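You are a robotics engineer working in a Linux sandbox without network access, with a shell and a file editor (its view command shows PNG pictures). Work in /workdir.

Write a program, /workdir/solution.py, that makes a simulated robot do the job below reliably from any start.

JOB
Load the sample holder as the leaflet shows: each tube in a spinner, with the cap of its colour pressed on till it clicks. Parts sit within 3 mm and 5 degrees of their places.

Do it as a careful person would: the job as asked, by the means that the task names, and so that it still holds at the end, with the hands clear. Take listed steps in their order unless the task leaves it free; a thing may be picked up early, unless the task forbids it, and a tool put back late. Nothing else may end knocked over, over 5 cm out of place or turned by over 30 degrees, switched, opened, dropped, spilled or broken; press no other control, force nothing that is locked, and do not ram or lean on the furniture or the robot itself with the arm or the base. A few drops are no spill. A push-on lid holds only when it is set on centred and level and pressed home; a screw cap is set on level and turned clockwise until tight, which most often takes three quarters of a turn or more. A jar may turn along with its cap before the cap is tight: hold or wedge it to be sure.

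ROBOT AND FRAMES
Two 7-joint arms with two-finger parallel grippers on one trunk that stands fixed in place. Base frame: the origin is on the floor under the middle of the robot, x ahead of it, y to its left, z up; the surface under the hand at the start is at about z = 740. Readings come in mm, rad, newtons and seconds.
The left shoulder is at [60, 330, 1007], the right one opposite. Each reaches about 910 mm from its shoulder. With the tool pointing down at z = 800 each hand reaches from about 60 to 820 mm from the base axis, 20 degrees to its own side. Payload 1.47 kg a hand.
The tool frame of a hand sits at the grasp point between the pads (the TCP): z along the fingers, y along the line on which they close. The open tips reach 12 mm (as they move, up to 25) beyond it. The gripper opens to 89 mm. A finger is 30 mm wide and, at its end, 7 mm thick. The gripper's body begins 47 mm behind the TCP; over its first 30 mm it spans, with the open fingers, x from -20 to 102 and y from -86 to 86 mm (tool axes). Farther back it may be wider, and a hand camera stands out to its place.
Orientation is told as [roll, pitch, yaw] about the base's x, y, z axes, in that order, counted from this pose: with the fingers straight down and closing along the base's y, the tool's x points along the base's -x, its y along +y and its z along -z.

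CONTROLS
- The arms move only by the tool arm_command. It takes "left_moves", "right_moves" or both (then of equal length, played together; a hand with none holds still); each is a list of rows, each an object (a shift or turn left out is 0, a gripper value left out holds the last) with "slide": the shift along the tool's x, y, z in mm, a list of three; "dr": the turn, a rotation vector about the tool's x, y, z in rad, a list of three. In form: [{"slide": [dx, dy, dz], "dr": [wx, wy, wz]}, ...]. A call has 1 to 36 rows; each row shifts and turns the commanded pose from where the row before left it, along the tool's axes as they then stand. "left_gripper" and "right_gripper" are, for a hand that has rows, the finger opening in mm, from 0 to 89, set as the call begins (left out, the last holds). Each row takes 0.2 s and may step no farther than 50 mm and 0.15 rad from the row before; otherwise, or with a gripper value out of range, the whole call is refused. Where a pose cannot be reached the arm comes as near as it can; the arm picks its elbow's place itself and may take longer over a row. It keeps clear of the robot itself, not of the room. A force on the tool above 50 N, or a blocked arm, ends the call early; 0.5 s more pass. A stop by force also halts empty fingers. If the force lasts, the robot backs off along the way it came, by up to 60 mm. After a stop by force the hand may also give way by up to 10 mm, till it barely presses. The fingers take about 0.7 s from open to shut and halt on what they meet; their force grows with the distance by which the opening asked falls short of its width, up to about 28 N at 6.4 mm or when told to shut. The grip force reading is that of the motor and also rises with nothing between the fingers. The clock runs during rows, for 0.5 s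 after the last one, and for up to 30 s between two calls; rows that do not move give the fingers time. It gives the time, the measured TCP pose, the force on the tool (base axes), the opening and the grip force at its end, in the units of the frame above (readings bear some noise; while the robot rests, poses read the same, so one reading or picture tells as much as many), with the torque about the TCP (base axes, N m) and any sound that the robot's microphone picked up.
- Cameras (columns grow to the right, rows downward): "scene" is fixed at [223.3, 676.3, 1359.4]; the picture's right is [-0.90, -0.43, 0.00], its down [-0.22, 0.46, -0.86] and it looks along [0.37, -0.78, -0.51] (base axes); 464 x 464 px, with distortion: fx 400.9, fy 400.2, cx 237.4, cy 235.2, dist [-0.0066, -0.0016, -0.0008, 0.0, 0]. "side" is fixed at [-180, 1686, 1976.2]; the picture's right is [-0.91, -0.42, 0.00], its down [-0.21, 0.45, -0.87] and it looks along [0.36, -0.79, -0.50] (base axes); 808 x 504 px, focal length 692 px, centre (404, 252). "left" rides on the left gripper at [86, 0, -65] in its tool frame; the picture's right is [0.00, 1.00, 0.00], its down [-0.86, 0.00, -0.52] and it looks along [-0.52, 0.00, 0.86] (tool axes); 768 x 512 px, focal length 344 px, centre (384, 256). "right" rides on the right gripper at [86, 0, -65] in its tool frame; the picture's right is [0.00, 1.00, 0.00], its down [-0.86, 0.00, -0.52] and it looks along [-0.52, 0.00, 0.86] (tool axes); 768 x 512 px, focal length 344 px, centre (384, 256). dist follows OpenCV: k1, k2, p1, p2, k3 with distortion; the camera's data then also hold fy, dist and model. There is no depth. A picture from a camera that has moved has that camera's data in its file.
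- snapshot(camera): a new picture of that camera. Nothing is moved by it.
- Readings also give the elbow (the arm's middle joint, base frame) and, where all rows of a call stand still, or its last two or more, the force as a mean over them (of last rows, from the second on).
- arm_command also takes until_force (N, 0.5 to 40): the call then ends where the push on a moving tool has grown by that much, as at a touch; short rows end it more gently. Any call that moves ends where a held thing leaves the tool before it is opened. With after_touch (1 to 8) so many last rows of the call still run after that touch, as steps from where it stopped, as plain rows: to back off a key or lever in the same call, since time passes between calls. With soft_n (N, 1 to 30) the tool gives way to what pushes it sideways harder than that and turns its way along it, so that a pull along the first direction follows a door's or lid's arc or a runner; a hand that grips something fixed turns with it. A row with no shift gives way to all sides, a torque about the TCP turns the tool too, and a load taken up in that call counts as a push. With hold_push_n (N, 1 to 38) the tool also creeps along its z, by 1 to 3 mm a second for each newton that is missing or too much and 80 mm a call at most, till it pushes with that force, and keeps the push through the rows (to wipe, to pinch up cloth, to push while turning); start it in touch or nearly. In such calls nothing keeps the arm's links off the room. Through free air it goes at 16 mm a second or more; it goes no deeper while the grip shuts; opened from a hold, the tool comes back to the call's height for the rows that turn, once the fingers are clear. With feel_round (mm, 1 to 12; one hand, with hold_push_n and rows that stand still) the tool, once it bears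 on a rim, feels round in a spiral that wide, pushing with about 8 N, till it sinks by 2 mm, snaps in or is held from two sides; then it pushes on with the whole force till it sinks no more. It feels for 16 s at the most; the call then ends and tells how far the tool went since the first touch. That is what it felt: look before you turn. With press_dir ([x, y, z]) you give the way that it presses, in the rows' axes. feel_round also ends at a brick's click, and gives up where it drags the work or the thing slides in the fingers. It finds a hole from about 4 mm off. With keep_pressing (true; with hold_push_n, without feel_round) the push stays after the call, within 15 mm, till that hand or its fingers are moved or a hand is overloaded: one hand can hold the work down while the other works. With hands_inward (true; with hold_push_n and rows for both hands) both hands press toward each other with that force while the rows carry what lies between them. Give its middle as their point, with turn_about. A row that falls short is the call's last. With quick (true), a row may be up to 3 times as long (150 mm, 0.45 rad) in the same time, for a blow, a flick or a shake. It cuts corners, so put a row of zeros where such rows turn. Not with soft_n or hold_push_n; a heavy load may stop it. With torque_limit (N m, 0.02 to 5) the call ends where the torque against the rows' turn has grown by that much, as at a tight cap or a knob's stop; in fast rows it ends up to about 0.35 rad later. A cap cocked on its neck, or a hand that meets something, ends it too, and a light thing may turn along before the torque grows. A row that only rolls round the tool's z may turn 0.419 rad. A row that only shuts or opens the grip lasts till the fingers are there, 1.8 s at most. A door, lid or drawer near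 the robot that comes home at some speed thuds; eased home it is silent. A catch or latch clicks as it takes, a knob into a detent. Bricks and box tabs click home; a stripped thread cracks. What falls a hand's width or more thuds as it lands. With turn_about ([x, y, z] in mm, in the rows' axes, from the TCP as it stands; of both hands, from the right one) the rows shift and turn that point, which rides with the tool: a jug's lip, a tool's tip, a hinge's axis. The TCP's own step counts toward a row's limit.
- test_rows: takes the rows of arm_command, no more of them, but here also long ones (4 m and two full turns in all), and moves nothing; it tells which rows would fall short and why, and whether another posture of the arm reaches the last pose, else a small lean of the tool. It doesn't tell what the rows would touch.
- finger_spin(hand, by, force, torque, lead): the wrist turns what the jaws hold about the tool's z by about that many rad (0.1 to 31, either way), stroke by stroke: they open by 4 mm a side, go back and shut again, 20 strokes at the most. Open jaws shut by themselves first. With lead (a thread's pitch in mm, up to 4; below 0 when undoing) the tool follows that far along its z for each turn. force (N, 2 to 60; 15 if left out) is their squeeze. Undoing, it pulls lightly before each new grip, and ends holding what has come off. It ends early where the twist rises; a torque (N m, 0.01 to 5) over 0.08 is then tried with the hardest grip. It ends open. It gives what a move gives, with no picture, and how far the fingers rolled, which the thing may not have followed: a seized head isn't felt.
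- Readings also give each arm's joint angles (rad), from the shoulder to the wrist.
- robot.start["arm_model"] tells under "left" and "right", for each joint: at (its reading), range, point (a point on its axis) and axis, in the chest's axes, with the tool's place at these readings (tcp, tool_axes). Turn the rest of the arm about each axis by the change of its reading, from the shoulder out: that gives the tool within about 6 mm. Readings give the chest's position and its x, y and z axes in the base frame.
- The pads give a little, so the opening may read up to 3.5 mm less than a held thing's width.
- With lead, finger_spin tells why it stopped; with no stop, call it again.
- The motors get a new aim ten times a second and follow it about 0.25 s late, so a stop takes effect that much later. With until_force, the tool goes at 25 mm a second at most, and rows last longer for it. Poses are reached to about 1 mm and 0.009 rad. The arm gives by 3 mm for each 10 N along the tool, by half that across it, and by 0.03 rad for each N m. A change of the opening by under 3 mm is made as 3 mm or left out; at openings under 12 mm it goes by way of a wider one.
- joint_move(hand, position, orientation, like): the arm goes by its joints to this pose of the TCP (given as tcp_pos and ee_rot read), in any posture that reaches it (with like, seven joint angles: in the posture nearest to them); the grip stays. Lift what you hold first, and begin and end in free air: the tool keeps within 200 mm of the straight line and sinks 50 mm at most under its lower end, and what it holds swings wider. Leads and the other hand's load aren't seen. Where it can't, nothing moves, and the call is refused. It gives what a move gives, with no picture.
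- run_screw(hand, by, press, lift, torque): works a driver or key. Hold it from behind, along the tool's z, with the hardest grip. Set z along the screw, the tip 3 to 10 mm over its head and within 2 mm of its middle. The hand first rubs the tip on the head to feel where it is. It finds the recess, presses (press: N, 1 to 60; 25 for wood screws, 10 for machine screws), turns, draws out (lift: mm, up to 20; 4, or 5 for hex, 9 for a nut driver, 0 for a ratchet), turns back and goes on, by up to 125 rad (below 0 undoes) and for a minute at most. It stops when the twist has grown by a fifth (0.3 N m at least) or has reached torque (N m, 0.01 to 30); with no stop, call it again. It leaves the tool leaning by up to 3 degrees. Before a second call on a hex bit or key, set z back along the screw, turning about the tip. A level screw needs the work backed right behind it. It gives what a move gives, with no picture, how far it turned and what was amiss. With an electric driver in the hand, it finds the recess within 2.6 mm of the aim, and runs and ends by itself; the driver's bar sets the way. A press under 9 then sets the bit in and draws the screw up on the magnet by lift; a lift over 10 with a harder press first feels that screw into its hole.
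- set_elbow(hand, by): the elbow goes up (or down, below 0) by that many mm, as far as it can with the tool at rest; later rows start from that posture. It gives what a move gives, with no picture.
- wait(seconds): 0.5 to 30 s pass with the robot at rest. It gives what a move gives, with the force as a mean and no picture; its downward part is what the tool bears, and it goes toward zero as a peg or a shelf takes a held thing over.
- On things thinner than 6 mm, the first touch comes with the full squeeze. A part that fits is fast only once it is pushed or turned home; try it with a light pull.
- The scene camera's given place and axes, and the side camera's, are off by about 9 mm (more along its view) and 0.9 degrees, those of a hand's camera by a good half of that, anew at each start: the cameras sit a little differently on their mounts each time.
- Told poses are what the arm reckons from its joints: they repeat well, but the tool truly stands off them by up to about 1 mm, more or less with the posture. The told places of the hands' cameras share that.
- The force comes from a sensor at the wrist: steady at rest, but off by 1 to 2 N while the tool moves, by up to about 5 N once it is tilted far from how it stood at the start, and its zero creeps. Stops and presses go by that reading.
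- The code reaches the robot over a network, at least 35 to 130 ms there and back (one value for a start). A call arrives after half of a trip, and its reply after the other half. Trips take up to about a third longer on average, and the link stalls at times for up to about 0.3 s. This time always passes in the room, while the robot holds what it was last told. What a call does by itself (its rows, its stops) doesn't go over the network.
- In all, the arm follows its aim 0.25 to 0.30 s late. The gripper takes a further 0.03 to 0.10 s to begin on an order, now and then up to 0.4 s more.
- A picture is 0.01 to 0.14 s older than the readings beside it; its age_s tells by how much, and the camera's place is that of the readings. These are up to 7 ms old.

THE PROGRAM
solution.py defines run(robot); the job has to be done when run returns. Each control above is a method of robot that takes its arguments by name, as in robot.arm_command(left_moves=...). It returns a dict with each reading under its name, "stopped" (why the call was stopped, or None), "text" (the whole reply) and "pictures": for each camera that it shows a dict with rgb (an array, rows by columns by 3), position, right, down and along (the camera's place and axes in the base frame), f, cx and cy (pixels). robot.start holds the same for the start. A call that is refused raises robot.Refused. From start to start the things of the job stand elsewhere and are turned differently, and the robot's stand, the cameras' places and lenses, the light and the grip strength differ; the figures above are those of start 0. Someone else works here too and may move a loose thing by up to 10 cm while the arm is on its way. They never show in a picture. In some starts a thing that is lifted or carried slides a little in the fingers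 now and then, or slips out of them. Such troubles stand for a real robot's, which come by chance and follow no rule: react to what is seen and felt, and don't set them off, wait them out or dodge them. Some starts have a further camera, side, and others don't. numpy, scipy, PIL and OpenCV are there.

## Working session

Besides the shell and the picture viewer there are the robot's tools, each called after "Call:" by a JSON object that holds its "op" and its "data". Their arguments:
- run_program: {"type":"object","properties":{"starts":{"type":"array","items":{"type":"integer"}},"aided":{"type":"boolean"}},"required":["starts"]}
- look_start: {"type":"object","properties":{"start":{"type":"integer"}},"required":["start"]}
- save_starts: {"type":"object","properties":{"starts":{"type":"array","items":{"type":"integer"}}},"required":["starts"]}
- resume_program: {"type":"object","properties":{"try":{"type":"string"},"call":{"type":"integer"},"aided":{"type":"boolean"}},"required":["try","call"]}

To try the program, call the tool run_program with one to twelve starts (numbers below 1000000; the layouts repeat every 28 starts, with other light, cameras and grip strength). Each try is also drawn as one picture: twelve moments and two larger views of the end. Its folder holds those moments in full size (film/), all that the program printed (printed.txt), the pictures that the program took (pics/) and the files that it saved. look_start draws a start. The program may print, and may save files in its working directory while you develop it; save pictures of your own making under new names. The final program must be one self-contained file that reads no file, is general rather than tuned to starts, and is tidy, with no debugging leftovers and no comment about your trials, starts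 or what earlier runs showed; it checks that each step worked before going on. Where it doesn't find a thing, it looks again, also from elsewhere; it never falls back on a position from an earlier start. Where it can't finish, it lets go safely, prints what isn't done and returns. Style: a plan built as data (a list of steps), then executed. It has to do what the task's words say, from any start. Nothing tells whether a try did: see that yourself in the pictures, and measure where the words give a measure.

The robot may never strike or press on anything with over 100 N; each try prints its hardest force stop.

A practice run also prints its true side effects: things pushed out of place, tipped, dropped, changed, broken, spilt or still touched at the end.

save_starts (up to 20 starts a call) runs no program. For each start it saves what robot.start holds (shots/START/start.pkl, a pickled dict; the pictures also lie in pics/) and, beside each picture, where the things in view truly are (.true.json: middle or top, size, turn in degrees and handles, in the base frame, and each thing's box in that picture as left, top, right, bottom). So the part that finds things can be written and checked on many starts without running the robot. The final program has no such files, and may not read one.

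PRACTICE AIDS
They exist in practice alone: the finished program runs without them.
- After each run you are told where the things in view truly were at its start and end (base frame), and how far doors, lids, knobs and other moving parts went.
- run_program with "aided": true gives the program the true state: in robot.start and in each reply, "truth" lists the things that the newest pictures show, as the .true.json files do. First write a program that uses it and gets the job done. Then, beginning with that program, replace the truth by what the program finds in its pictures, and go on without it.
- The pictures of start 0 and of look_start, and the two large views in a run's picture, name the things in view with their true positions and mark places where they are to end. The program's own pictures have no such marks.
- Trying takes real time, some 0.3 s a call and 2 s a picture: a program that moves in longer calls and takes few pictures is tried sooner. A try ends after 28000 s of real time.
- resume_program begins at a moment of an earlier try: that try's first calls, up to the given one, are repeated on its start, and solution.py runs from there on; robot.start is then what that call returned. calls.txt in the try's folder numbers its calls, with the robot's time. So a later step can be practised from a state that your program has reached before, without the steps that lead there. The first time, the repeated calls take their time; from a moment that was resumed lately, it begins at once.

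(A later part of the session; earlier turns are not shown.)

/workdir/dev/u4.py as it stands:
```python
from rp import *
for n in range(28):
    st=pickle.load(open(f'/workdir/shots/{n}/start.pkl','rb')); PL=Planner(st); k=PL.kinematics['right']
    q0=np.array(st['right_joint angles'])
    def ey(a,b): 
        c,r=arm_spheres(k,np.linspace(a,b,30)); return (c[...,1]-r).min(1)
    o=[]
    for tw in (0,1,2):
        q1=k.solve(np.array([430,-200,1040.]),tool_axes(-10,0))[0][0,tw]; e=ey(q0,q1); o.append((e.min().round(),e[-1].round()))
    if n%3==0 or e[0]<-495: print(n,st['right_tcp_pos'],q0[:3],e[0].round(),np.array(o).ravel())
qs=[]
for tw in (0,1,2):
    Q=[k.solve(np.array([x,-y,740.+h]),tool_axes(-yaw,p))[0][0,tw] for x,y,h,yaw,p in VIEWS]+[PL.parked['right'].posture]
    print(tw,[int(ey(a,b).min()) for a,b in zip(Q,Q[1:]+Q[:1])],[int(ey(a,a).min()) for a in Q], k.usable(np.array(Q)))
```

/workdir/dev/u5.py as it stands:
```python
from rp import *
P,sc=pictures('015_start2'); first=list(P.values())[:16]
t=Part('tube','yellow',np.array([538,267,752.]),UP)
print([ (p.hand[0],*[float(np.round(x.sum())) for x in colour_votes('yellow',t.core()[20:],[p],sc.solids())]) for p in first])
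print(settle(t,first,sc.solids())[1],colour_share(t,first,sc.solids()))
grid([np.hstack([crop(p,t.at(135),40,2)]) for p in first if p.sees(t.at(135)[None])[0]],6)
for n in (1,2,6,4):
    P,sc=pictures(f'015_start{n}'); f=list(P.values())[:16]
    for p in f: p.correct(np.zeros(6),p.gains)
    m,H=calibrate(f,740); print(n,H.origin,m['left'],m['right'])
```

```bash
cd /workdir && cat src/24_find.py src/26_scene.py
```

```text
# Finding the things on the table

LIQUID_MIDDLE = 43.5    # over a tube's foot
UNSEEN_SHADE = 0.85     # between that of a cap's open end and that of its closed end


def light_map(pictures, grid):
    """Brightness of a plane as most pictures show it; the table is about one."""
    layers = np.ma.array([picture.sample("light", grid) / np.median(picture.layer("light")) for picture in pictures],
                         mask=[~picture.sees(grid) for picture in pictures])
    return np.ma.median(layers, axis=0).filled(1.0)


def match_outline(pictures, table, height, pattern, yaws):
    """The place and turn at which a pattern of bright (+1) and dark (-1) zones fits best, or None."""
    grid = table_grid(table + height, 2)
    bright = np.clip((light_map(pictures, grid) - 1.05) / 0.3, 0, 1).astype(np.float32)
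    offsets = 2.0 * np.moveaxis(np.mgrid[-118:119, -118:119], 0, -1)

    def best_place(yaw):
        zones = pattern(*np.moveaxis(offsets @ level_frame(yaw)[:2, :2], -1, 0))
        score = cv2.filter2D(bright, -1, zones / zones[zones > 0].sum(), borderType=cv2.BORDER_REPLICATE)
        return score.max(), yaw, tuple(grid.reshape(-1, 3)[score.argmax()])

    _, rough, _ = max(map(best_place, np.radians(yaws)))
    score, yaw, place = max(map(best_place, rough + np.radians(np.arange(-2, 2.1, 0.5))))
    return Fixture(np.array(place) - height * UP, level_frame(yaw)) if score > 0.45 else None


def find_plate(pictures, table, half):
    """A white plate; its y runs along the sockets, and those of the board lie on its +x side."""
    def border(x, y):
        outside = np.maximum(np.abs(x) - half[0], np.abs(y) - half[1])
        return np.clip(-outside / 2, -1, 1) * (np.abs(outside) < 7)

    plate = match_outline(pictures, table, PLATE_HEIGHT, border, np.arange(0, 180, 4))
    if plate is None:
        return None
    sides = np.repeat([(1, 0, 0), (0, 1, 0), (-1, 0, 0), (0, -1, 0)], 12, 0)
    rim = (sides + np.cross(UP, sides) * np.tile(np.linspace(-0.9, 0.9, 12), 4)[:, None]) * (*half, 0)
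    for reach in (5.0, 2.5):
        points, outward = plate.at(rim + PLATE_HEIGHT * UP), sides @ plate.axes.T
        marks = []
        for picture in pictures:
            normals = picture.across(points, np.cross(UP, outward), outward)
            offsets, slopes = picture.edge_offsets("light", points, normals, reach)
            sharp = picture.sees(points) & (slopes > 5) & ((unit(picture.eye - points) * outward).sum(1) < 0.05)
            marks.append((motion_rates(points, normals, plate.origin)[:, [0, 1, 5]], offsets, 1.0 * sharp))
        x, y, yaw = robust_step(*map(np.concatenate, zip(*marks)), 1.0, np.zeros(3), np.array([3, 3, 0.03]))
        plate = Fixture(plate.origin + [x, y, 0], level_frame(yaw) @ plate.axes)
    bores = plate.at([[(x, y, 34) for y in ROW] for x in (-SOCKET_OFFSET, SOCKET_OFFSET)])
    if np.diff(light_map(pictures, bores).mean(1))[0] > 0:
        plate.axes = plate.axes @ level_frame(np.pi)
    return plate


def find_leaflet(pictures, table):
    """The leaflet, by the middle of its foot; its x points away from the reader."""
    def foot(x, y):
        beyond = np.abs(y) - LEAFLET_WIDTH / 2
        ends = (x > 0) & (x < 8) & (beyond > 0) & (beyond < 20)
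        return np.clip(x / 2, -1, 1) * (np.abs(x) < 8) * (beyond < 0) - ends

    return match_outline(pictures, table, 1.0, foot, np.arange(-45, 46, 3))


def read_leaflet(pictures, leaflet):
    """The colours for slots 1 to 4: the row of dots on the dark holder that is drawn from above."""
    across, up = np.meshgrid(np.arange(LEAFLET_WIDTH / 2, -LEAFLET_WIDTH / 2, -1), np.arange(LEAFLET_LENGTH))
    sheet = leaflet.at(np.stack([up * np.sin(LEAFLET_LEAN), across, up * np.cos(LEAFLET_LEAN)], -1))
    rim = (abs(np.hypot(*np.mgrid[-14:15, -14:15]) - 11) < 2).astype(float)
    readings = []
    for picture in pictures:
        dark = picture.sees(sheet) & (picture.sample("light", sheet) < 0.8 * np.median(picture.layer("light")))
        framed = cv2.filter2D(dark.astype(float), -1, rim / rim.sum()) > 0.8
        dots = [cv2.GaussianBlur(picture.sample("is " + colour, sheet), (0, 0), 2) * framed for colour in COLOURS]
        rows, columns = np.transpose([np.unravel_index(dot.argmax(), dot.shape) for dot in dots])
        gaps = np.diff(np.sort(columns))
        if min(dot.max() for dot in dots) > 0.2 and np.ptp(rows) < 8 and np.ptp(gaps) < 6 and gaps.min() > 12:
            readings.append(tuple(COLOURS[i] for i in np.argsort(columns)))
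    return max(readings, key=readings.count, default=None)


def find_wall(pictures, table):
    """The y of the shadowed seam in which a wall meets the table on the right, or None."""
    grid = table_grid(table, 2, (380, -760), (760, -400))
    profile = gaussian_filter1d(np.median(light_map(pictures, grid), axis=0), 1.5)
    depth = np.minimum(profile[:-30], profile[30:]) - profile[15:-15]
    return grid[0, 15 + depth.argmax(), 1] if depth.max() > 0.04 else None


def end_shades(cap, pictures, screens):
    """How strong the colour is in the middle of the foot end and of the top end, against the cap's rim."""
    shades = []
    for end, outward in ((cap.foot, -cap.axis), (cap.at(cap.length), cap.axis)):
        ratios, weights = [], []
        for picture in pictures:
            facing = unit(picture.eye - end) @ outward
            if facing > 0.4 and picture.sees((end + 0.5 * outward)[None], screens)[0]:
                border, normals = cap.outline(picture.eye)
                rim = max(np.percentile(picture.sample(cap.colour, border - 1.8 * normals), 75), 1)
                ratios.append(np.clip(picture.sample(cap.colour, end[None])[0] / rim, 0, 1.4))
                weights.append(rim * (facing / np.linalg.norm(picture.eye - end)) ** 2)
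        shades.append(np.average(ratios, weights=weights) if ratios else UNSEEN_SHADE)
    return shades


def right_way_up(cap, pictures, screens):
    """The cap with its foot at the end that looks darker, which is the open one."""
    foot, top = end_shades(cap, pictures, screens)
    return cap if top >= foot else cap.flipped()


def toppled(upright):
    """The ways in which a spinner or cap may have fallen over with its colour at the same place."""
    headings = np.radians(np.arange(0, 360, 15) if upright.kind == "spinner" else np.arange(0, 180, 30))
    mark = upright.at(upright.radius)
    poses = [replace(upright, foot=mark - MARK_HEIGHT[upright.kind] * axis, axis=axis)
             for axis in level_frame(headings[:, None])[..., 0]]
    return poses + [upright.flipped()] if upright.kind == "spinner" else poses


def likeliest(poses, pictures, screens, count):
    """Those of the poses at which most pictures show their colour."""
    if not poses:
        return []
    votes, views = colour_votes(poses[0].colour, np.array([pose.core() for pose in poses]), pictures, screens)
    shares = (votes / np.maximum(views, 1)).mean(1)
    return [poses[index] for index in np.argsort(-shares)[:count] if shares[index] > 0.45]


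def settle(part, pictures, screens, reach=5.0):
    """Fits a part that rests on something, so that its height and lean are nearly known."""
    lying = abs(part.axis[2]) < 0.7
    lean = 0.6 if part.kind == "tube" and not lying else 1.0
    return fit_part(part, pictures, [6, 6, 0.25, lean, lean, 20 if lying else 1], screens, reach=reach)


def distinct(fits, pictures, screens, least=0.17):
    """The fitted parts that the pictures bear out and that do not overlap a better one, best first."""
    scored = [(match * colour_share(part, pictures, screens), part) for part, match in fits]
    parts = []
    for score, part in sorted(scored, key=lambda entry: -entry[0]):
        if score > least and all(solid.distance(part.core()).min() > 0 for other in parts for solid in other.solids()):
            parts.append(part)
    return parts


def find_resting(kind, colour, pictures, scene):
    """All spinners, or caps of this colour, that stand or lie on something level."""
    screens, guesses = scene.solids(), []
    for floor, standing in itertools.product(scene.floors(), (True, False)):
        grid = floor + (MARK_HEIGHT[kind] if standing else BODIES[kind][-1][0]) * UP
        likely = colour_votes(colour, grid, pictures)[0] > 1.5
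        votes, views = colour_votes(colour, grid[likely], pictures, screens)
        hull = np.zeros(likely.shape)
        hull[likely] = (votes > 1.5) & (votes > 0.6 * views)
        hull = cv2.GaussianBlur(hull, (0, 0), 3.5 if kind == "spinner" else 2.5)
        peaks = (hull == cv2.dilate(hull, np.ones((7, 7)))) & (hull > 0.3)
        for seed in floor[peaks][np.argsort(-hull[peaks])[:10]]:
            upright = Part(kind, colour, seed, UP)
            if not standing:
                guesses += likeliest(toppled(upright), pictures, screens, 6 if kind == "cap" else 3)
            elif colour_share(upright, pictures, screens) > 0.45:
                guesses.append(upright)
    parts = distinct([settle(guess, pictures, screens) for guess in guesses], pictures, screens)
    return [right_way_up(part, pictures, screens) for part in parts] if kind == "cap" else parts


def streaks(picture, colour):
    """For each large patch of the colour: the eye, the sight line to its middle, and the normal across it."""
    _, labels, stats, _ = cv2.connectedComponentsWithStats(picture.layer("is " + colour).astype(np.uint8))
    areas = stats[1:, cv2.CC_STAT_AREA]
    for label in 1 + np.argsort(-areas)[:min(8, (areas > 25).sum())]:
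        pixels = np.argwhere(labels == label)[:, ::-1] - picture.centre
        sights = unit(np.column_stack([pixels, np.full(len(pixels), picture.focal)])) @ picture.axes.T
        yield picture.eye, unit(sights.mean(0)), np.linalg.eigh(sights.T @ sights)[1][:, 0]


def find_tube(colour, pictures, scene):
    """The tube in one of the rack's sockets or else, from two views of its band or liquid, in any other pose."""
    screens = scene.solids()
    sockets = scene.rack.at([(0, y, PLATE_HEIGHT) for y in ROW]) if scene.rack else []
    fits = [settle(Part("tube", colour, socket, UP), pictures, screens) for socket in sockets]
    if racked := distinct(fits, pictures, screens, 0.3):
        return racked
    poses = []
    patches = [patch for picture in pictures for patch in streaks(picture, colour)]
    for (eye, sight, normal), (other_eye, other_sight, other_normal) in itertools.combinations(patches, 2):
        sights, axis = np.column_stack([sight, -other_sight]), np.cross(normal, other_normal)
        depths = np.linalg.lstsq(sights, other_eye - eye, rcond=None)[0]
        point, miss = eye + depths[0] * sight, np.linalg.norm(eye + sights @ depths - other_eye)
        if (depths.min() > 80 and miss < 6 and np.linalg.norm(axis) > 0.3 and point[1] < NEXT_STATION - 30
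                and scene.sheet().distance(point) > 12):
            poses += [Part("tube", colour, point - mark * way, way)
                      for way in unit([axis, -axis]) for mark in (LIQUID_MIDDLE, MARK_HEIGHT["tube"])]
    guesses = likeliest(poses, pictures, screens, 16)
    fits += [fit_part(guess, pictures, [6, 6, 6, 4, 4, 4], screens) for guess in guesses]
    return distinct(fits, pictures, screens)


# The scene

@dataclass
class Scene:
    """What is known of the work place."""

    table: float
    holder: Fixture
    leaflet: Fixture = None
    board: Fixture = None
    rack: Fixture = None
    wall: float = None
    order: tuple = None
    loose: list = field(default_factory=list)
    loaded: dict = field(default_factory=dict)      # (kind, slot) -> part

    def platforms(self):
        """The low plates on which a part may stand."""
        plates = ((self.holder, (40, 120)), (self.board, BOARD_HALF), (self.rack, RACK_HALF))
        return [plate.box([-x, -y, 0], [x, y, PLATE_HEIGHT]) for plate, (x, y) in plates if plate]

    def sheet(self):
        """The leaning leaflet and the space behind it."""
        leaning = Fixture(self.leaflet.origin, self.leaflet.axes @ turn([0, LEAFLET_LEAN, 0]))
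        return leaning.box([0, -LEAFLET_WIDTH / 2, 0], [150, LEAFLET_WIDTH / 2, LEAFLET_LENGTH])

    def fixtures(self):
        """The holder, the plates with their sockets and pegs, and the leaflet."""
        holder = self.holder
        solids = self.platforms() + [holder.box([-25, -115, 65], [23, 115, RING_HEIGHT - 1])]
        solids += [holder.box([-20, y - 5, 0], [20, y + 5, 66]) for y in (-110, 110)]
        if self.board:
            solids += [self.board.post(SOCKET_OFFSET, y, 13, 34) for y in ROW]
            solids += [self.board.post(-SOCKET_OFFSET, y, 3, 17) for y in ROW]
        if self.rack:
            solids += [self.rack.post(0, y, 8.5, 52) for y in ROW]
        return solids + [self.sheet()] if self.leaflet else solids

    def solids(self, without=()):
        """The fixtures and the parts."""
        parts = list(self.loaded.values()) + self.loose
        return self.fixtures() + [solid for part in parts if part not in without for solid in part.solids()]

    def floors(self):
        """Grids of the points on which a loose part may rest: the table with its plates, and the holder's top."""
        low = table_grid(self.table, 2, (230, -560), (930, NEXT_STATION))
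        for plate in self.platforms():
            low[..., 2][plate.distance(low + UP) < 0] = self.table + PLATE_HEIGHT
        return low, self.holder.at(table_grid(RING_HEIGHT - 1, 2, (-30, -120), (30, 120)))

    def empty_slots(self, kind):
        return [slot for slot in SLOTS if (kind, slot) not in self.loaded]

    def slot_for(self, part):
        return self.empty_slots("spinner")[0] if part.kind == "spinner" else self.order.index(part.colour)

    def home(self, kind, slot):
        """The part as it should sit in the end."""
        colour = "tan" if kind == "spinner" else self.order[slot]
        return Part(kind, colour, self.holder.at([0, ROW[slot], HOME_HEIGHT[kind]]), UP)
```

```bash
cd /workdir && cat dev/log.py dev/drop.py dev/rp.py; echo ------; cat tmp/u4.py; echo -----; cat tmp/u5.py; ls runs | tail -30
```

```text
# ---- development only ----
import pickle, time, sys, traceback
np.set_printoptions(precision=2, suppress=True, linewidth=200)
_LOG = []
class _Rec:
    def __init__(s, r): s.r = r; s.start = r.start; s.Refused = r.Refused; s.n = 0
    def __getattr__(s, name):
        def f(**a):
            s.n += 1
            try: r = getattr(s.r, name)(**a)
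            except s.r.Refused as e:
                _LOG.append((name, a, str(e))); _p('   REFUSED', name, a); raise
            q = dict(r)
            q['pictures'] = {k: dict(v, rgb=cv2.imencode('.png', v['rgb'])[1]) for k, v in r.get('pictures', {}).items()}
            _LOG.append((name, a, q))
            if name == 'snapshot': _TR[:] = r.get('truth') or []
            _N[0] = s.n
            if r.get('heard') or (r.get('stopped') and 'force on the tool changed' not in r['stopped']): _p('   !', name, r.get('heard'), r.get('stopped'))
            return r
        return f
_TR = []; _N = [0]; _OUT = []
def _p(*a): _OUT.append(f'{_N[0]:4d} ' + ' '.join(str(x) for x in a))
def _true(part):
    nm = {'spinner': 'spinner', 'tube': part.colour + ' sample tube', 'cap': part.colour + ' cap'}[part.kind]
    T = [t for t in _TR if t['name'] == nm]
    if not T: return ''
    t = min(T, key=lambda t: np.linalg.norm(part.middle - t['centre']))
    return f"err {(part.middle - t['centre']).round(1)} tt {t['tilt']}"
_yaw = lambda R: np.degrees(np.arctan2(-R[0, 1], R[1, 1]))
def _show(c): return f'{c.hand[0]} {c.cost:.1f} w{c.width:.0f} y{_yaw(c.pick.rot):.0f} p{pitch_of(c.pick.rot):.0f} -> y{_yaw(c.place.rot):.0f} p{pitch_of(c.place.rot):.0f}'
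def _wrap(owner, name, before=None, after=None):
    f = getattr(owner, name) if owner else globals()[name]
    def g(*a, **k):
        if before: before(*a, **k)
        r = f(*a, **k)
        if after: after(r, *a, **k)
        return r
    if owner: setattr(owner, name, g)
    else: globals()[name] = g
_wrap(Job, 'take', lambda j, p, c: _p('TAKE', p, p.middle.round(), f't{p.tilt:.0f}', _show(c)))
_wrap(Job, 'stage', lambda j, p, c: _p('STAGE to', c.result.middle.round(), f't{c.result.tilt:.0f}'))
_wrap(Job, 'survey', None, lambda r, j: _p('SURVEY loaded', ' '.join(f'{k[0][0]}{k[1]}:{np.linalg.norm(p.middle - j.scene.home(*k).middle):.1f}' for k, p in j.scene.loaded.items()), 'loose', [f'{p.colour[0]}{p.kind[0]}{p.middle[0]:.0f},{p.middle[1]:.0f}' + (f't{p.tilt:.0f}' if p.tilt > 5 else '') for p in j.scene.loose]))
_wrap(Job, 'aim', None, lambda r, j, a, s: _p('  aim', s, r - j.scene.holder.at([0, ROW[s], MOUTH_HEIGHT[a.held.kind]])))
_wrap(None, 'gripped_part', None, lambda r, p, pic, sp: _p('  grip', r[0].middle - p.middle, f't{r[0].tilt:.1f} m{r[1]:.2f}', _true(r[0])))
_wrap(None, 'held_part', None, lambda r, p, pic: _p('  held', r[0].middle - p.middle, f'dt{np.degrees(np.linalg.norm(r[0].axis - p.axis)):.1f} t{r[0].tilt:.1f} m{r[1]:.2f}', _true(r[0])))
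_wrap(None, 'settle', None, lambda r, p, pics, *a, **k: len(pics) == 1 and _p('  settle', r[0].middle - p.middle, f'm{r[1]:.2f}', _true(r[0])))
_wrap(None, 'seated_part', None, lambda r, sc, k, s, pics: len(pics) == 1 and _p('  seated', r and f'{r.middle - sc.home(k, s).middle} t{r.tilt:.1f} {_true(r)}'))
def _st(a): return (f'foot z {a.carried.foot[2] - 740 - HOME_HEIGHT[a.held.kind]:.1f}' if a.held else f'pos {a.pos}') + f' F {a.force} gap {a.gap}'
_wrap(Arm, 'feel', None, lambda r, a, s, f, step=4: _p(f'  feel {np.linalg.norm(s):.0f} {f}N', r, _st(a)))
_wrap(Arm, 'search_hole', None, lambda r, a, f: _p('  search', _st(a)))
_print = print
def print(*a): _p('PRINT', *a); _print(_N[0], *a)
_run = run
def run(robot):
    t = time.process_time()
    try: _run(_Rec(robot))
    except Exception: _p(traceback.format_exc()); _print(traceback.format_exc()[-600:])
    finally:
        _print('calls', _N[0], 'cpu', round(time.process_time() - t))
        if type(robot).__name__ != 'Replay':
            open('log.txt', 'w').write('\n'.join(_OUT) + '\n')
            pickle.dump((robot.start, _LOG), open('rec.pkl', 'wb'))


# practice only: lets each spinner and cap fall once, at the end of the lift or on the way
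import random
_DROPS = Counter()
_back_out, _swing, _take = Arm.back_out, Arm.swing, Job.take
def _take2(job, part, carry):
    arm = _take(job, part, carry)
    key = part.kind if part.kind == 'spinner' else str(part)
    arm.doom = None
    if part.kind != 'tube' and part.foot[2] < 800 and _DROPS[key] < (4 if part.kind == 'spinner' else 1):
        if part.kind == 'cap' or not any(np.linalg.norm(part.middle - p) < 25 for p in _FELL) and any(np.linalg.norm(part.middle - p) < 25 for p in _FIRST):
            _DROPS[key] += 1; _FELL.append(part.middle)
            arm.doom = 'lift' if random.Random(int(part.middle[0]) + _N[0]).random() < 0.6 else 'way'
    return arm
_FELL = []; _FIRST = []
def _fall(arm):
    part, arm.doom = arm.carried, None
    _p('DROP', part, part.middle.round())
    arm.held = None
    arm.set_gap(arm.gap + 6)
    raise Setback(f"the {part} was let fall")
def _back_out2(arm):
    _back_out(arm)
    if arm.held and getattr(arm, 'doom', None) == 'lift': _fall(arm)
def _swing2(arm, pos, rot, posture):
    if arm.held and getattr(arm, 'doom', None) == 'way':
        mid = arm.posture + 0.5 * (posture - arm.posture)
        (p,), (r,), _, _ = arm.planner.kinematics[arm.hand].forward(mid)
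        _swing(arm, p, r, mid); _fall(arm)
    _swing(arm, pos, rot, posture)
_read = read_parts
def read_parts(scene, pictures):
    _read(scene, pictures)
    if not _FIRST: _FIRST.extend(p.middle for p in scene.loose)
Job.take, Arm.back_out, Arm.swing = _take2, _back_out2, _swing2
_plan = build_plan
def build_plan(job):
    return [replace(s, tries=s.tries + 6) for s in _plan(job)]
_load = Job.load; _MISS = [0]
def _load2(job, kind):
    try: _load(job, kind); _MISS[0] = 0
    except Setback as e:
        _MISS[0] += 'can reach' in str(e)
        if _MISS[0] >= 3: raise RuntimeError('gave up: ' + str(e))
        raise
Job.load = _load2
"replay a recorded run: from rp import *; rec=load('013_start1'); pic(rec,46)"
import sys,glob,pickle; sys.path.insert(0,'/workdir/tmp'); sys.path.insert(0,'/workdir/dev')
import soldev as S
from soldev import *
from lib import overlay,grid,gam
print=S._print
class End(BaseException): pass
class Replay:
    class Refused(Exception): pass
    def __init__(s,name,upto=10**9):
        s.start,s.log=pickle.load(open(f'/workdir/runs/{name}/rec.pkl','rb')); s.i=0; s.upto=upto
    def __getattr__(s,name):
        def f(**a):
            if s.i>=min(len(s.log),s.upto): raise End()
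            n,b,r=s.log[s.i]; s.i+=1
            if n!=name: print('DIVERGED',s.i,n,name); raise End()
            if isinstance(r,str): raise s.Refused(r)
            r=dict(r); r['pictures']={k:dict(v,rgb=cv2.imdecode(v['rgb'],1)) for k,v in r['pictures'].items()}
            return r
        return f
def pictures(name):
    "all pictures of a run, calibrated: {call: Picture}, with .truth; and the scene of the first survey"
    import os
    f=f'/workdir/runs/{name}/pics.pkl'
    start,log=pickle.load(open(f'/workdir/runs/{name}/rec.pkl','rb')); last=start; P={}
    for i,(n,a,r) in enumerate(log,1):
        if isinstance(r,str): continue
        if n!='snapshot': last=r; continue
        h=a['camera']; v=r['pictures'][h]
        p=Picture(dict(v,rgb=cv2.imdecode(v['rgb'],1)),h,np.array(last[h+'_tcp_pos']),Rotation.from_euler('xyz',last[h+'_ee_rot']).as_matrix()@TOOL_DOWN,last[h+'_finger_gap'])
        p.truth=r.get('truth'); P[i]=p
    first=list(P.values())[:2*len(VIEWS)]
    m,H=calibrate(first,740); H.origin[2]=740
    for h in HANDS:
        g=colour_gains([p for p in first if p.hand==h])
        for p in P.values():
            if p.hand==h:p.correct(m[h],g)
    sc=Scene(740.,H,find_leaflet(first,740),find_plate(first,740,BOARD_HALF),find_plate(first,740,RACK_HALF),find_wall(first,740) or -480,('red','yellow','blue','green'))
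    return P,sc
def crop(p,c,r,S=3):
    u=p.project(np.array(c,float)).astype(int); lo=np.maximum(u-r,0); hi=np.minimum(u+r,[767,511])
    return cv2.resize(gam(p.rgb[lo[1]:hi[1],lo[0]:hi[0]].astype(np.uint8),.7),None,fx=S,fy=S,interpolation=cv2.INTER_CUBIC)
------
import sys; sys.path.insert(0,'/workdir/tmp')
from u2 import *
PIT=(-55,-45,-35,-25,-15,0,15,25,35,45,55,65)
def setup(part,loaded=3):
    sc.loaded={('spinner',s):sc.home('spinner',s) for s in range(loaded)}
    sc.loose=[part]+tubes
    return sc.solids(without=[part])
def best(width,pos,rot,part,solids,gap_play=8):
    out=[]
    away=np.sign(part.middle[0]-645)
    for d in (away,-away):
        lift=np.tile([45.*d,0,6],(len(pos),1))
        c=pl.hand_cost(pos,rot,lift,width+gap_play,solids)
        for hand in HANDS:
            st=pl.stops(hand,width,pos,rot,lift,c,sc,solids)
            if st: out.append((round(st[0][0],1),int(pitch_of(st[0][1].rot)),int(S._yaw(st[0][1].rot)),int(d)))
    return min(out) if out else None
def grips(part,solids):
    h=np.degrees(np.arctan2(part.axis[1],part.axis[0])); res={}
    for name,width,lo,hi,hs in (('body',25,25,55,(28,35,41,48,55,60)),('stem',17,0,22,(-6,0,6,10))):
        yaw,pitch,ht,rise=np.array(list(itertools.product(h+np.array([0,180]),PIT,hs,(0,4)))).T
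        rot,tip=tool_axes(yaw,pitch),finger_tip(width); point=part.at(ht)
        pos=point-rot[:,:,2]*(tip-15); pos[:,2]=point[:,2]-8+rise-tip*rot[:,2,2]+15*np.abs(rot[:,2,0])
        line=(part.at(np.arange(lo+.5,hi))-pos[:,None])@rot
        bite=((np.abs(line[...,0])<15)&(line[...,2]<tip)&(line[...,2]>tip-40)).sum(1)
        k=bite>=5; res[name]=best(width,pos[k],rot[k],part,solids)
    return res
def drags(part,solids):
    yaw,pitch,ht=np.array(list(itertools.product(Planner.YAWS,[p for p in PIT if abs(p)>10],(5,15,30,40,50)))).T
    rot,tip=tool_axes(yaw,pitch),finger_tip(0); r=np.where(ht<25,8.5,12.5)
    ahead=unit(rot[:,:,2]*[1,1,0]); cross=ahead-np.outer(ahead@part.axis,part.axis)
    corner=part.at(ht)+r[:,None]*(unit(UP+.6*cross))+2*UP
    pos=corner-tip*rot[:,:,2]+15*np.sign(rot[:,2,0])[:,None]*rot[:,:,0]
    return best(0,pos,rot,part,solids,0)
rng=np.random.default_rng(1); tot=Counter()
for i in range(30):
    side=rng.choice([-1,1]); x=645+side*rng.uniform(8,34); y=rng.uniform(-40,120); d=(180 if side>0 else 0)+rng.uniform(-80,80)
    part=lying('spinner',x,y,d); solids=setup(part)
    if min(s.distance(np.array([part.at(h) for h in (8,25,43)])).min() for s in solids[3:6])<12: continue
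    now=test(part,False)[:4]!='NONE'; g=grips(part,solids); dr=drags(part,solids)
    tot.update(n=1,now=now,body=bool(g['body']),stem=bool(g['stem']),grip=now or bool(g['body'] or g['stem']),drag=bool(dr),any=now or bool(g['body'] or g['stem'] or dr))
    print(f'{x-645:5.0f}{y:5.0f}{d:5.0f}',now,g,dr,flush=True)
print(tot)
-----
import sys; sys.path.insert(0,'/workdir/tmp')
from u2 import *
def setup(part,loaded=3):
    sc.loaded={('spinner',s):sc.home('spinner',s) for s in range(loaded)}
    sc.loose=[part]+tubes
    return sc.solids(without=[part])
def show(part):
    t=time.time(); d=pl.dragging(part,sc)
    return d, (f'{d.hand[0]} {d.cost:.1f} p{pitch_of(d.touch.rot):.0f} y{S._yaw(d.touch.rot):.0f} shift {d.shift.round()} at {(d.touch.pos+25*d.touch.rot[:,2]-part.foot)@part.axis:.0f}' if d else 'NONE')+f' {time.time()-t:.1f}s'
rng=np.random.default_rng(1); n=0
for i in range(30):
    side=rng.choice([-1,1]); x=645+side*rng.uniform(8,34); y=rng.uniform(-40,120); d=(180 if side>0 else 0)+rng.uniform(-80,80)
    part=lying('spinner',x,y,d); setup(part); dr,txt=show(part); n+=bool(dr)
    print(f'{x-645:5.0f}{y:5.0f}{d:5.0f}',txt,flush=True)
print(n)
for p in (lying('spinner',660,45,180),): setup(p); print(show(p)[1])
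for x,y in ((620,40),(630,40),(635,40),(645,40),(660,40),(672,40),(678,40)):
  for part in (Part('cap','red',np.array([x,y,752.]),UP),lying('cap',x,y,30)):
    sc.loaded={(k,s):sc.home(k,s) for s in range(4) for k in KINDS[:2]}; sc.loose=[part]; print('cap',x,part.tilt.round(),show(part)[1])
for h in HANDS:
    k=pl.kinematics[h]; s=side_of(h)
    for off in (0,-25,15):
        x,y,z,yaw,pitch=LOW_VIEW; pos=np.array([x+off,s*y-off,740+z]); q,ok=k.solve(pos,tool_axes(s*yaw,pitch)); print(h,off,q[0,2],ok[0], arm_spheres(k,q[0,2])[0][0,1:3].round().tolist())
    print(arm_spheres(k,pl.parked[h].posture)[0][0,1:3].round().tolist())
022_start137
022_start139
023_start224
023_start225
023_start226
023_start227
023_start228
023_start229
023_start230
024_start115
024_start224
024_start231
024_start232
024_start233
024_start234
024_start59
025_start115
025_start224
025_start235
025_start236
025_start237
025_start238
025_start59
026_start1
026_start11
026_start13
026_start2
026_start4
026_start5
026_start8
```

```bash
cd /workdir && cat tmp/u2.py; ls runs/024_start231 | head; sed -n 1,200p runs/024_start231/log.txt | grep -n -E "PRINT|SURVEY|TAKE|!" | head -40; sed -n 150,160p runs/024_start231/calls.txt | cut -c1-200; cat src/28_watch.py
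```

```text
import sys,time; sys.path.insert(0,'/workdir/dev')
from rp import *
import os
start=pickle.load(open('/workdir/runs/024_start231/rec.pkl','rb'))[0]
if not os.path.exists('tmp/sc231.pkl'):
    P,sc=pictures('024_start231'); pickle.dump(sc,open('tmp/sc231.pkl','wb'))
sc=pickle.load(open('tmp/sc231.pkl','rb'))
pl=Planner(start)
tubes=[Part('tube',c,sc.rack.at([0,y,12]),UP) for c,y in zip(COLOURS,ROW)]
def test(part,full):
    sc.loaded={('spinner',s):sc.home('spinner',s) for s in range(3)}
    sc.loose=[part]+tubes
    if full:
        sc.loaded={(k,s):sc.home(k,s) for s in range(4) for k in KINDS[:2]}; sc.loose=[part]
    t=time.time(); c=pl.staging(part,sc)
    return (S._show(c)+f' lift {c.pick.lift}' if c else 'NONE')+f' ({time.time()-t:.0f}s)'
def lying(kind,x,y,deg):
    a=np.array([np.cos(np.radians(deg)),np.sin(np.radians(deg)),0]); r=BODIES[kind][-1][0]; L=BODIES[kind][-1][2]
    return Part(kind,'tan' if kind=='spinner' else 'red',np.array([x,y,752+r])-L/2*a,a)
if __name__=='__main__':
  for x,y,d in ((660,45,180),(660,66,180),(660,45,150),(650,45,120),(645,45,90),(665,45,90),(630,45,0),(630,66,30),(625,45,90)):
    print('spinner',x,y,d,test(lying('spinner',x,y,d),False),flush=True)
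  for x,y in ((620,40),(635,40),(645,40),(660,40),(672,40)):
    print('cap',x,y,'up',test(Part('cap','red',np.array([x,y,752.]),UP),True),'| lying',test(lying('cap',x,y,30),True),flush=True)
calls.txt
film
film.png
log.txt
pics
printed.txt
rec.pkl
solution.py
1:  37 SURVEY loaded  loose ['rt764,262', 'yt661,254', 'bt815,266', 'gt712,258', 'ts668,-300', 'ts492,132', 'ts562,6', 'ts704,44', 'rc499,85', 'yc514,-188', 'bc573,53', 'gc489,-151']
3:  37 TAKE yellow cap [ 514. -188.  760.] t1 r 2.1 w15 y-90 p0 -> y-75 p0
11:  53 TAKE green cap [ 489. -151.  760.] t0 r 7.3 w15 y-15 p45 -> y0 p45
18:  69 TAKE spinner [492. 132. 768.] t1 l 0.4 w25 y165 p-15 -> y-150 p-14
28:  95 TAKE spinner [562.   6. 768.] t0 l 0.4 w25 y150 p-15 -> y-135 p-15
38: 118 TAKE spinner [ 668. -300.  768.] t0 r 0.5 w25 y165 p-15 -> y105 p-15
48: 143 TAKE spinner [704.  44. 768.] t0 l 2.4 w25 y-180 p0 -> y-180 p-0
52: 156    ! arm_command None stopped in row 4 (left hand): the held thing left the tool; the commanded pose is now the measured one
53: 156 PRINT load spinner 4 of 4: the spinner slipped out of the fingers
54: 196 SURVEY loaded s0:0.6 s1:0.8 s2:0.5 loose ['rt764,262', 'yt661,254', 'bt816,267', 'gt712,258', 'rc499,85', 'yc445,-29', 'bc573,53', 'gc401,60']
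55: 196 PRINT load spinner 4 of 4: no spinner that the hands can reach is in view
56: 234 SURVEY loaded s0:0.8 s1:0.8 s2:0.7 loose ['rt764,262', 'yt661,254', 'bt816,267', 'gt713,258', 'rc499,85', 'yc445,-29', 'bc573,53', 'gc401,60']
57: 234 PRINT load spinner 4 of 4: no spinner that the hands can reach is in view
58: 272 SURVEY loaded s0:0.8 s1:0.7 s2:0.8 loose ['rt764,262', 'yt661,254', 'bt816,266', 'gt712,258', 'rc499,85', 'yc445,-29', 'bc573,53', 'gc401,60']
59: 272 PRINT load spinner 4 of 4: no spinner that the hands can reach is in view
60: 310 SURVEY loaded s0:0.4 s1:0.6 s2:0.4 loose ['rt764,262', 'yt661,254', 'bt816,267', 'gt712,258', 'rc499,85', 'yc445,-29', 'bc573,53', 'gc401,60']
61: 310 PRINT load spinner 4 of 4: no spinner that the hands can reach is in view
62: 348 SURVEY loaded s0:0.7 s1:0.8 s2:0.8 loose ['rt764,263', 'yt661,254', 'bt816,267', 'gt712,258', 'rc499,85', 'yc445,-29', 'bc573,52', 'gc401,60']
63: 348 PRINT load spinner 4 of 4: no spinner that the hands can reach is in view
64: 386 SURVEY loaded s0:0.8 s1:0.8 s2:0.6 loose ['rt764,262', 'yt661,254', 'bt816,266', 'gt712,258', 'rc499,85', 'yc445,-29', 'bc573,53', 'gc401,60']
65: 386 PRINT load spinner 4 of 4: no spinner that the hands can reach is in view
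66: 424 SURVEY loaded s0:0.6 s1:0.8 s2:0.4 loose ['rt764,263', 'yt661,254', 'bt816,267', 'gt712,258', 'rc499,85', 'yc445,-29', 'bc573,53', 'gc401,60']
67: 424 PRINT load spinner 4 of 4: no spinner that the hands can reach is in view
68: 462 SURVEY loaded s0:0.9 s1:1.0 s2:0.7 loose ['rt764,263', 'yt661,254', 'bt816,267', 'gt712,258', 'rc499,85', 'yc445,-29', 'bc573,53', 'gc401,60']
69: 462 PRINT load spinner 4 of 4: no spinner that the hands can reach is in view
70: 500 SURVEY loaded s0:0.6 s1:0.6 s2:0.4 loose ['rt764,262', 'yt661,254', 'bt816,267', 'gt712,258', 'rc499,85', 'yc445,-29', 'bc573,53', 'gc401,60']
71: 500 PRINT load spinner 4 of 4: no spinner that the hands can reach is in view
72: 538 SURVEY loaded s0:0.5 s1:0.6 s2:0.4 loose ['rt764,262', 'yt661,254', 'bt816,267', 'gt712,258', 'rc499,85', 'yc445,-29', 'bc573,53', 'gc401,60']
73: 538 PRINT not done: load spinner 4 of 4; bring out what the tubes would hem in; load tube 1 of 4; load tube 2 of 4; load tube 3 of 4; load tube 4 of 4; load cap 1 of 4; load cap 2 of 4; load cap 3 of 4; load cap 4 of 4
150 282.4 s joint_move
151 282.5 s snapshot
152 283.4 s arm_command
153 287.1 s arm_command
154 288.9 s arm_command
155 289.0 s snapshot
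156 290.6 s arm_command
157 292.7 s joint_move
158 294.8 s joint_move
159 296.8 s joint_move
160 297.6 s joint_move
# Watching parts in the hand and in the holder

def pad_frame(part, picture):
    """Axes ahead, across the jaws and up, and the point at which the pads hold the part."""
    across = picture.tool[:, 1]
    ahead = unit(np.cross(across, UP))
    pads = picture.tcp + (finger_tip(picture.gap) - 12) * picture.tool[:, 2]
    return (np.column_stack([ahead, across, np.cross(ahead, across)]),
            part.at(np.clip((pads - part.foot) @ part.axis, 0, part.length)))


def gripped_part(part, picture, screens):
    """Fits a part that has just been gripped and still rests where it was."""
    axes, pivot = pad_frame(part, picture)
    centring = -((pivot - picture.tcp) @ axes[:, 1]) * axes[:, 1]
    swivel = 0.2 if abs(part.axis[2]) > 0.7 else 3
    skew = part.axis @ axes[:, 1]
    if part.tilt < 3 and part.kind != "tube":
        part = replace(part, axis=UP)
    elif abs(skew) < 0.5:
        part = part.moved(0, turn(skew * unit(np.cross(axes[:, 1], part.axis))), pivot)
    spread = [2, 0.15, 0.2, 0.2, 0.15, swivel]
    return fit_part(part.moved(centring), [picture], spread, screens, axes, pivot + centring, reach=3)


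def held_part(part, picture):
    """Fits a carried part, which may have slid or swung in the plane of the pads."""
    axes, pivot = pad_frame(part, picture)
    firm, match = fit_part(part, [picture], [0.2, 0.15, 0.2, 0.2, 0.1, 0.1], (), axes, pivot, reach=3)
    swings = (0,) if part.kind == "cap" else (0, -3, 3, -7, 7, -13, 13)     # a cap's outline does not tell its lean
    guesses = [part.moved(-slide * UP, turn(np.radians(swing) * axes[:, 1]), pivot)
               for slide in (0, 4, 8, 13) for swing in swings]
    spread = [1, 0.15, 3, 0.2, 2 if len(swings) > 1 else 0.1, 0.1]
    slid = max((fit_part(guess, [picture], spread, (), axes, pivot) for guess in guesses), key=lambda fit: fit[1])
    return slid if slid[1] > match + 0.1 else (firm, match)


def seated_part(scene, kind, slot, pictures):
    """The part in this slot, however far it has gone down and however it leans, or None."""
    home, screens = scene.home(kind, slot), scene.solids()
    pivot, spread = scene.holder.at([0, ROW[slot], RING_HEIGHT]), [0.7, 0.7, 4, 2, 2, 1]
    if kind == "cap":
        tube = scene.loaded["tube", slot]
        screens = scene.solids(without=[tube])
        home = replace(home, foot=tube.at(HOME_HEIGHT["cap"] - HOME_HEIGHT["tube"]), axis=tube.axis)
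        pivot, spread = home.middle, [1.5, 1.5, 4, 1, 1, 1]
    rises = np.arange(0, MOUTH_HEIGHT[kind] - HOME_HEIGHT[kind], 3)
    raised = max((home.moved(rise * UP) for rise in rises), key=lambda part: colour_share(part, pictures, screens))
    fits = [fit_part(guess, pictures, spread, screens, pivot=pivot) for guess in (home, raised)]
    part, match = max(fits, key=lambda fit: fit[1])
    return part if match > 0.25 and colour_share(part, pictures, screens) > 0.25 else None


def ring_middle(picture, holder, slot, screens):
    """The middle of this slot's ring as one close picture shows it."""
    for reach in (3.0, 1.5):
        points, normals, offsets, seen = ring_marks(picture, holder, reach)
        weights = (seen & picture.sees(points, screens)) * np.where(np.arange(len(points)) // 16 == slot, 2.0, 0.3)
        shift = robust_step(normals[:, :2], offsets, weights, 0.4, np.zeros(2), np.full(2, 1.5))
        holder = replace(holder, origin=holder.origin + np.append(shift, 0))
    return holder.at([0, ROW[slot], RING_HEIGHT])


def has_gone(part, picture, screens):
    """Whether the picture has a good view of the part's place and does not show it there."""
    votes, views = colour_votes(part.colour, part.core(), [picture], screens)
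    return views.mean() > 0.7 and votes.sum() < 0.1 * views.sum()


def read_parts(scene, pictures):
    """Fills the scene with the parts that sit in the holder and those that lie about."""
    scene.loaded, scene.loose = {}, []
    for slot, kind in itertools.product(SLOTS, KINDS):
        if kind == "spinner" or (KINDS[KINDS.index(kind) - 1], slot) in scene.loaded:
            if part := seated_part(scene, kind, slot, pictures):
                scene.loaded[kind, slot] = part
    for kind in ("tube", "spinner", "cap"):       # the taller ones first, since they hide the others
        for colour, count in Counter(scene.home(kind, slot).colour for slot in scene.empty_slots(kind)).items():
            find = find_tube if kind == "tube" else partial(find_resting, kind)
            scene.loose += find(colour, pictures, scene)[:count]
```

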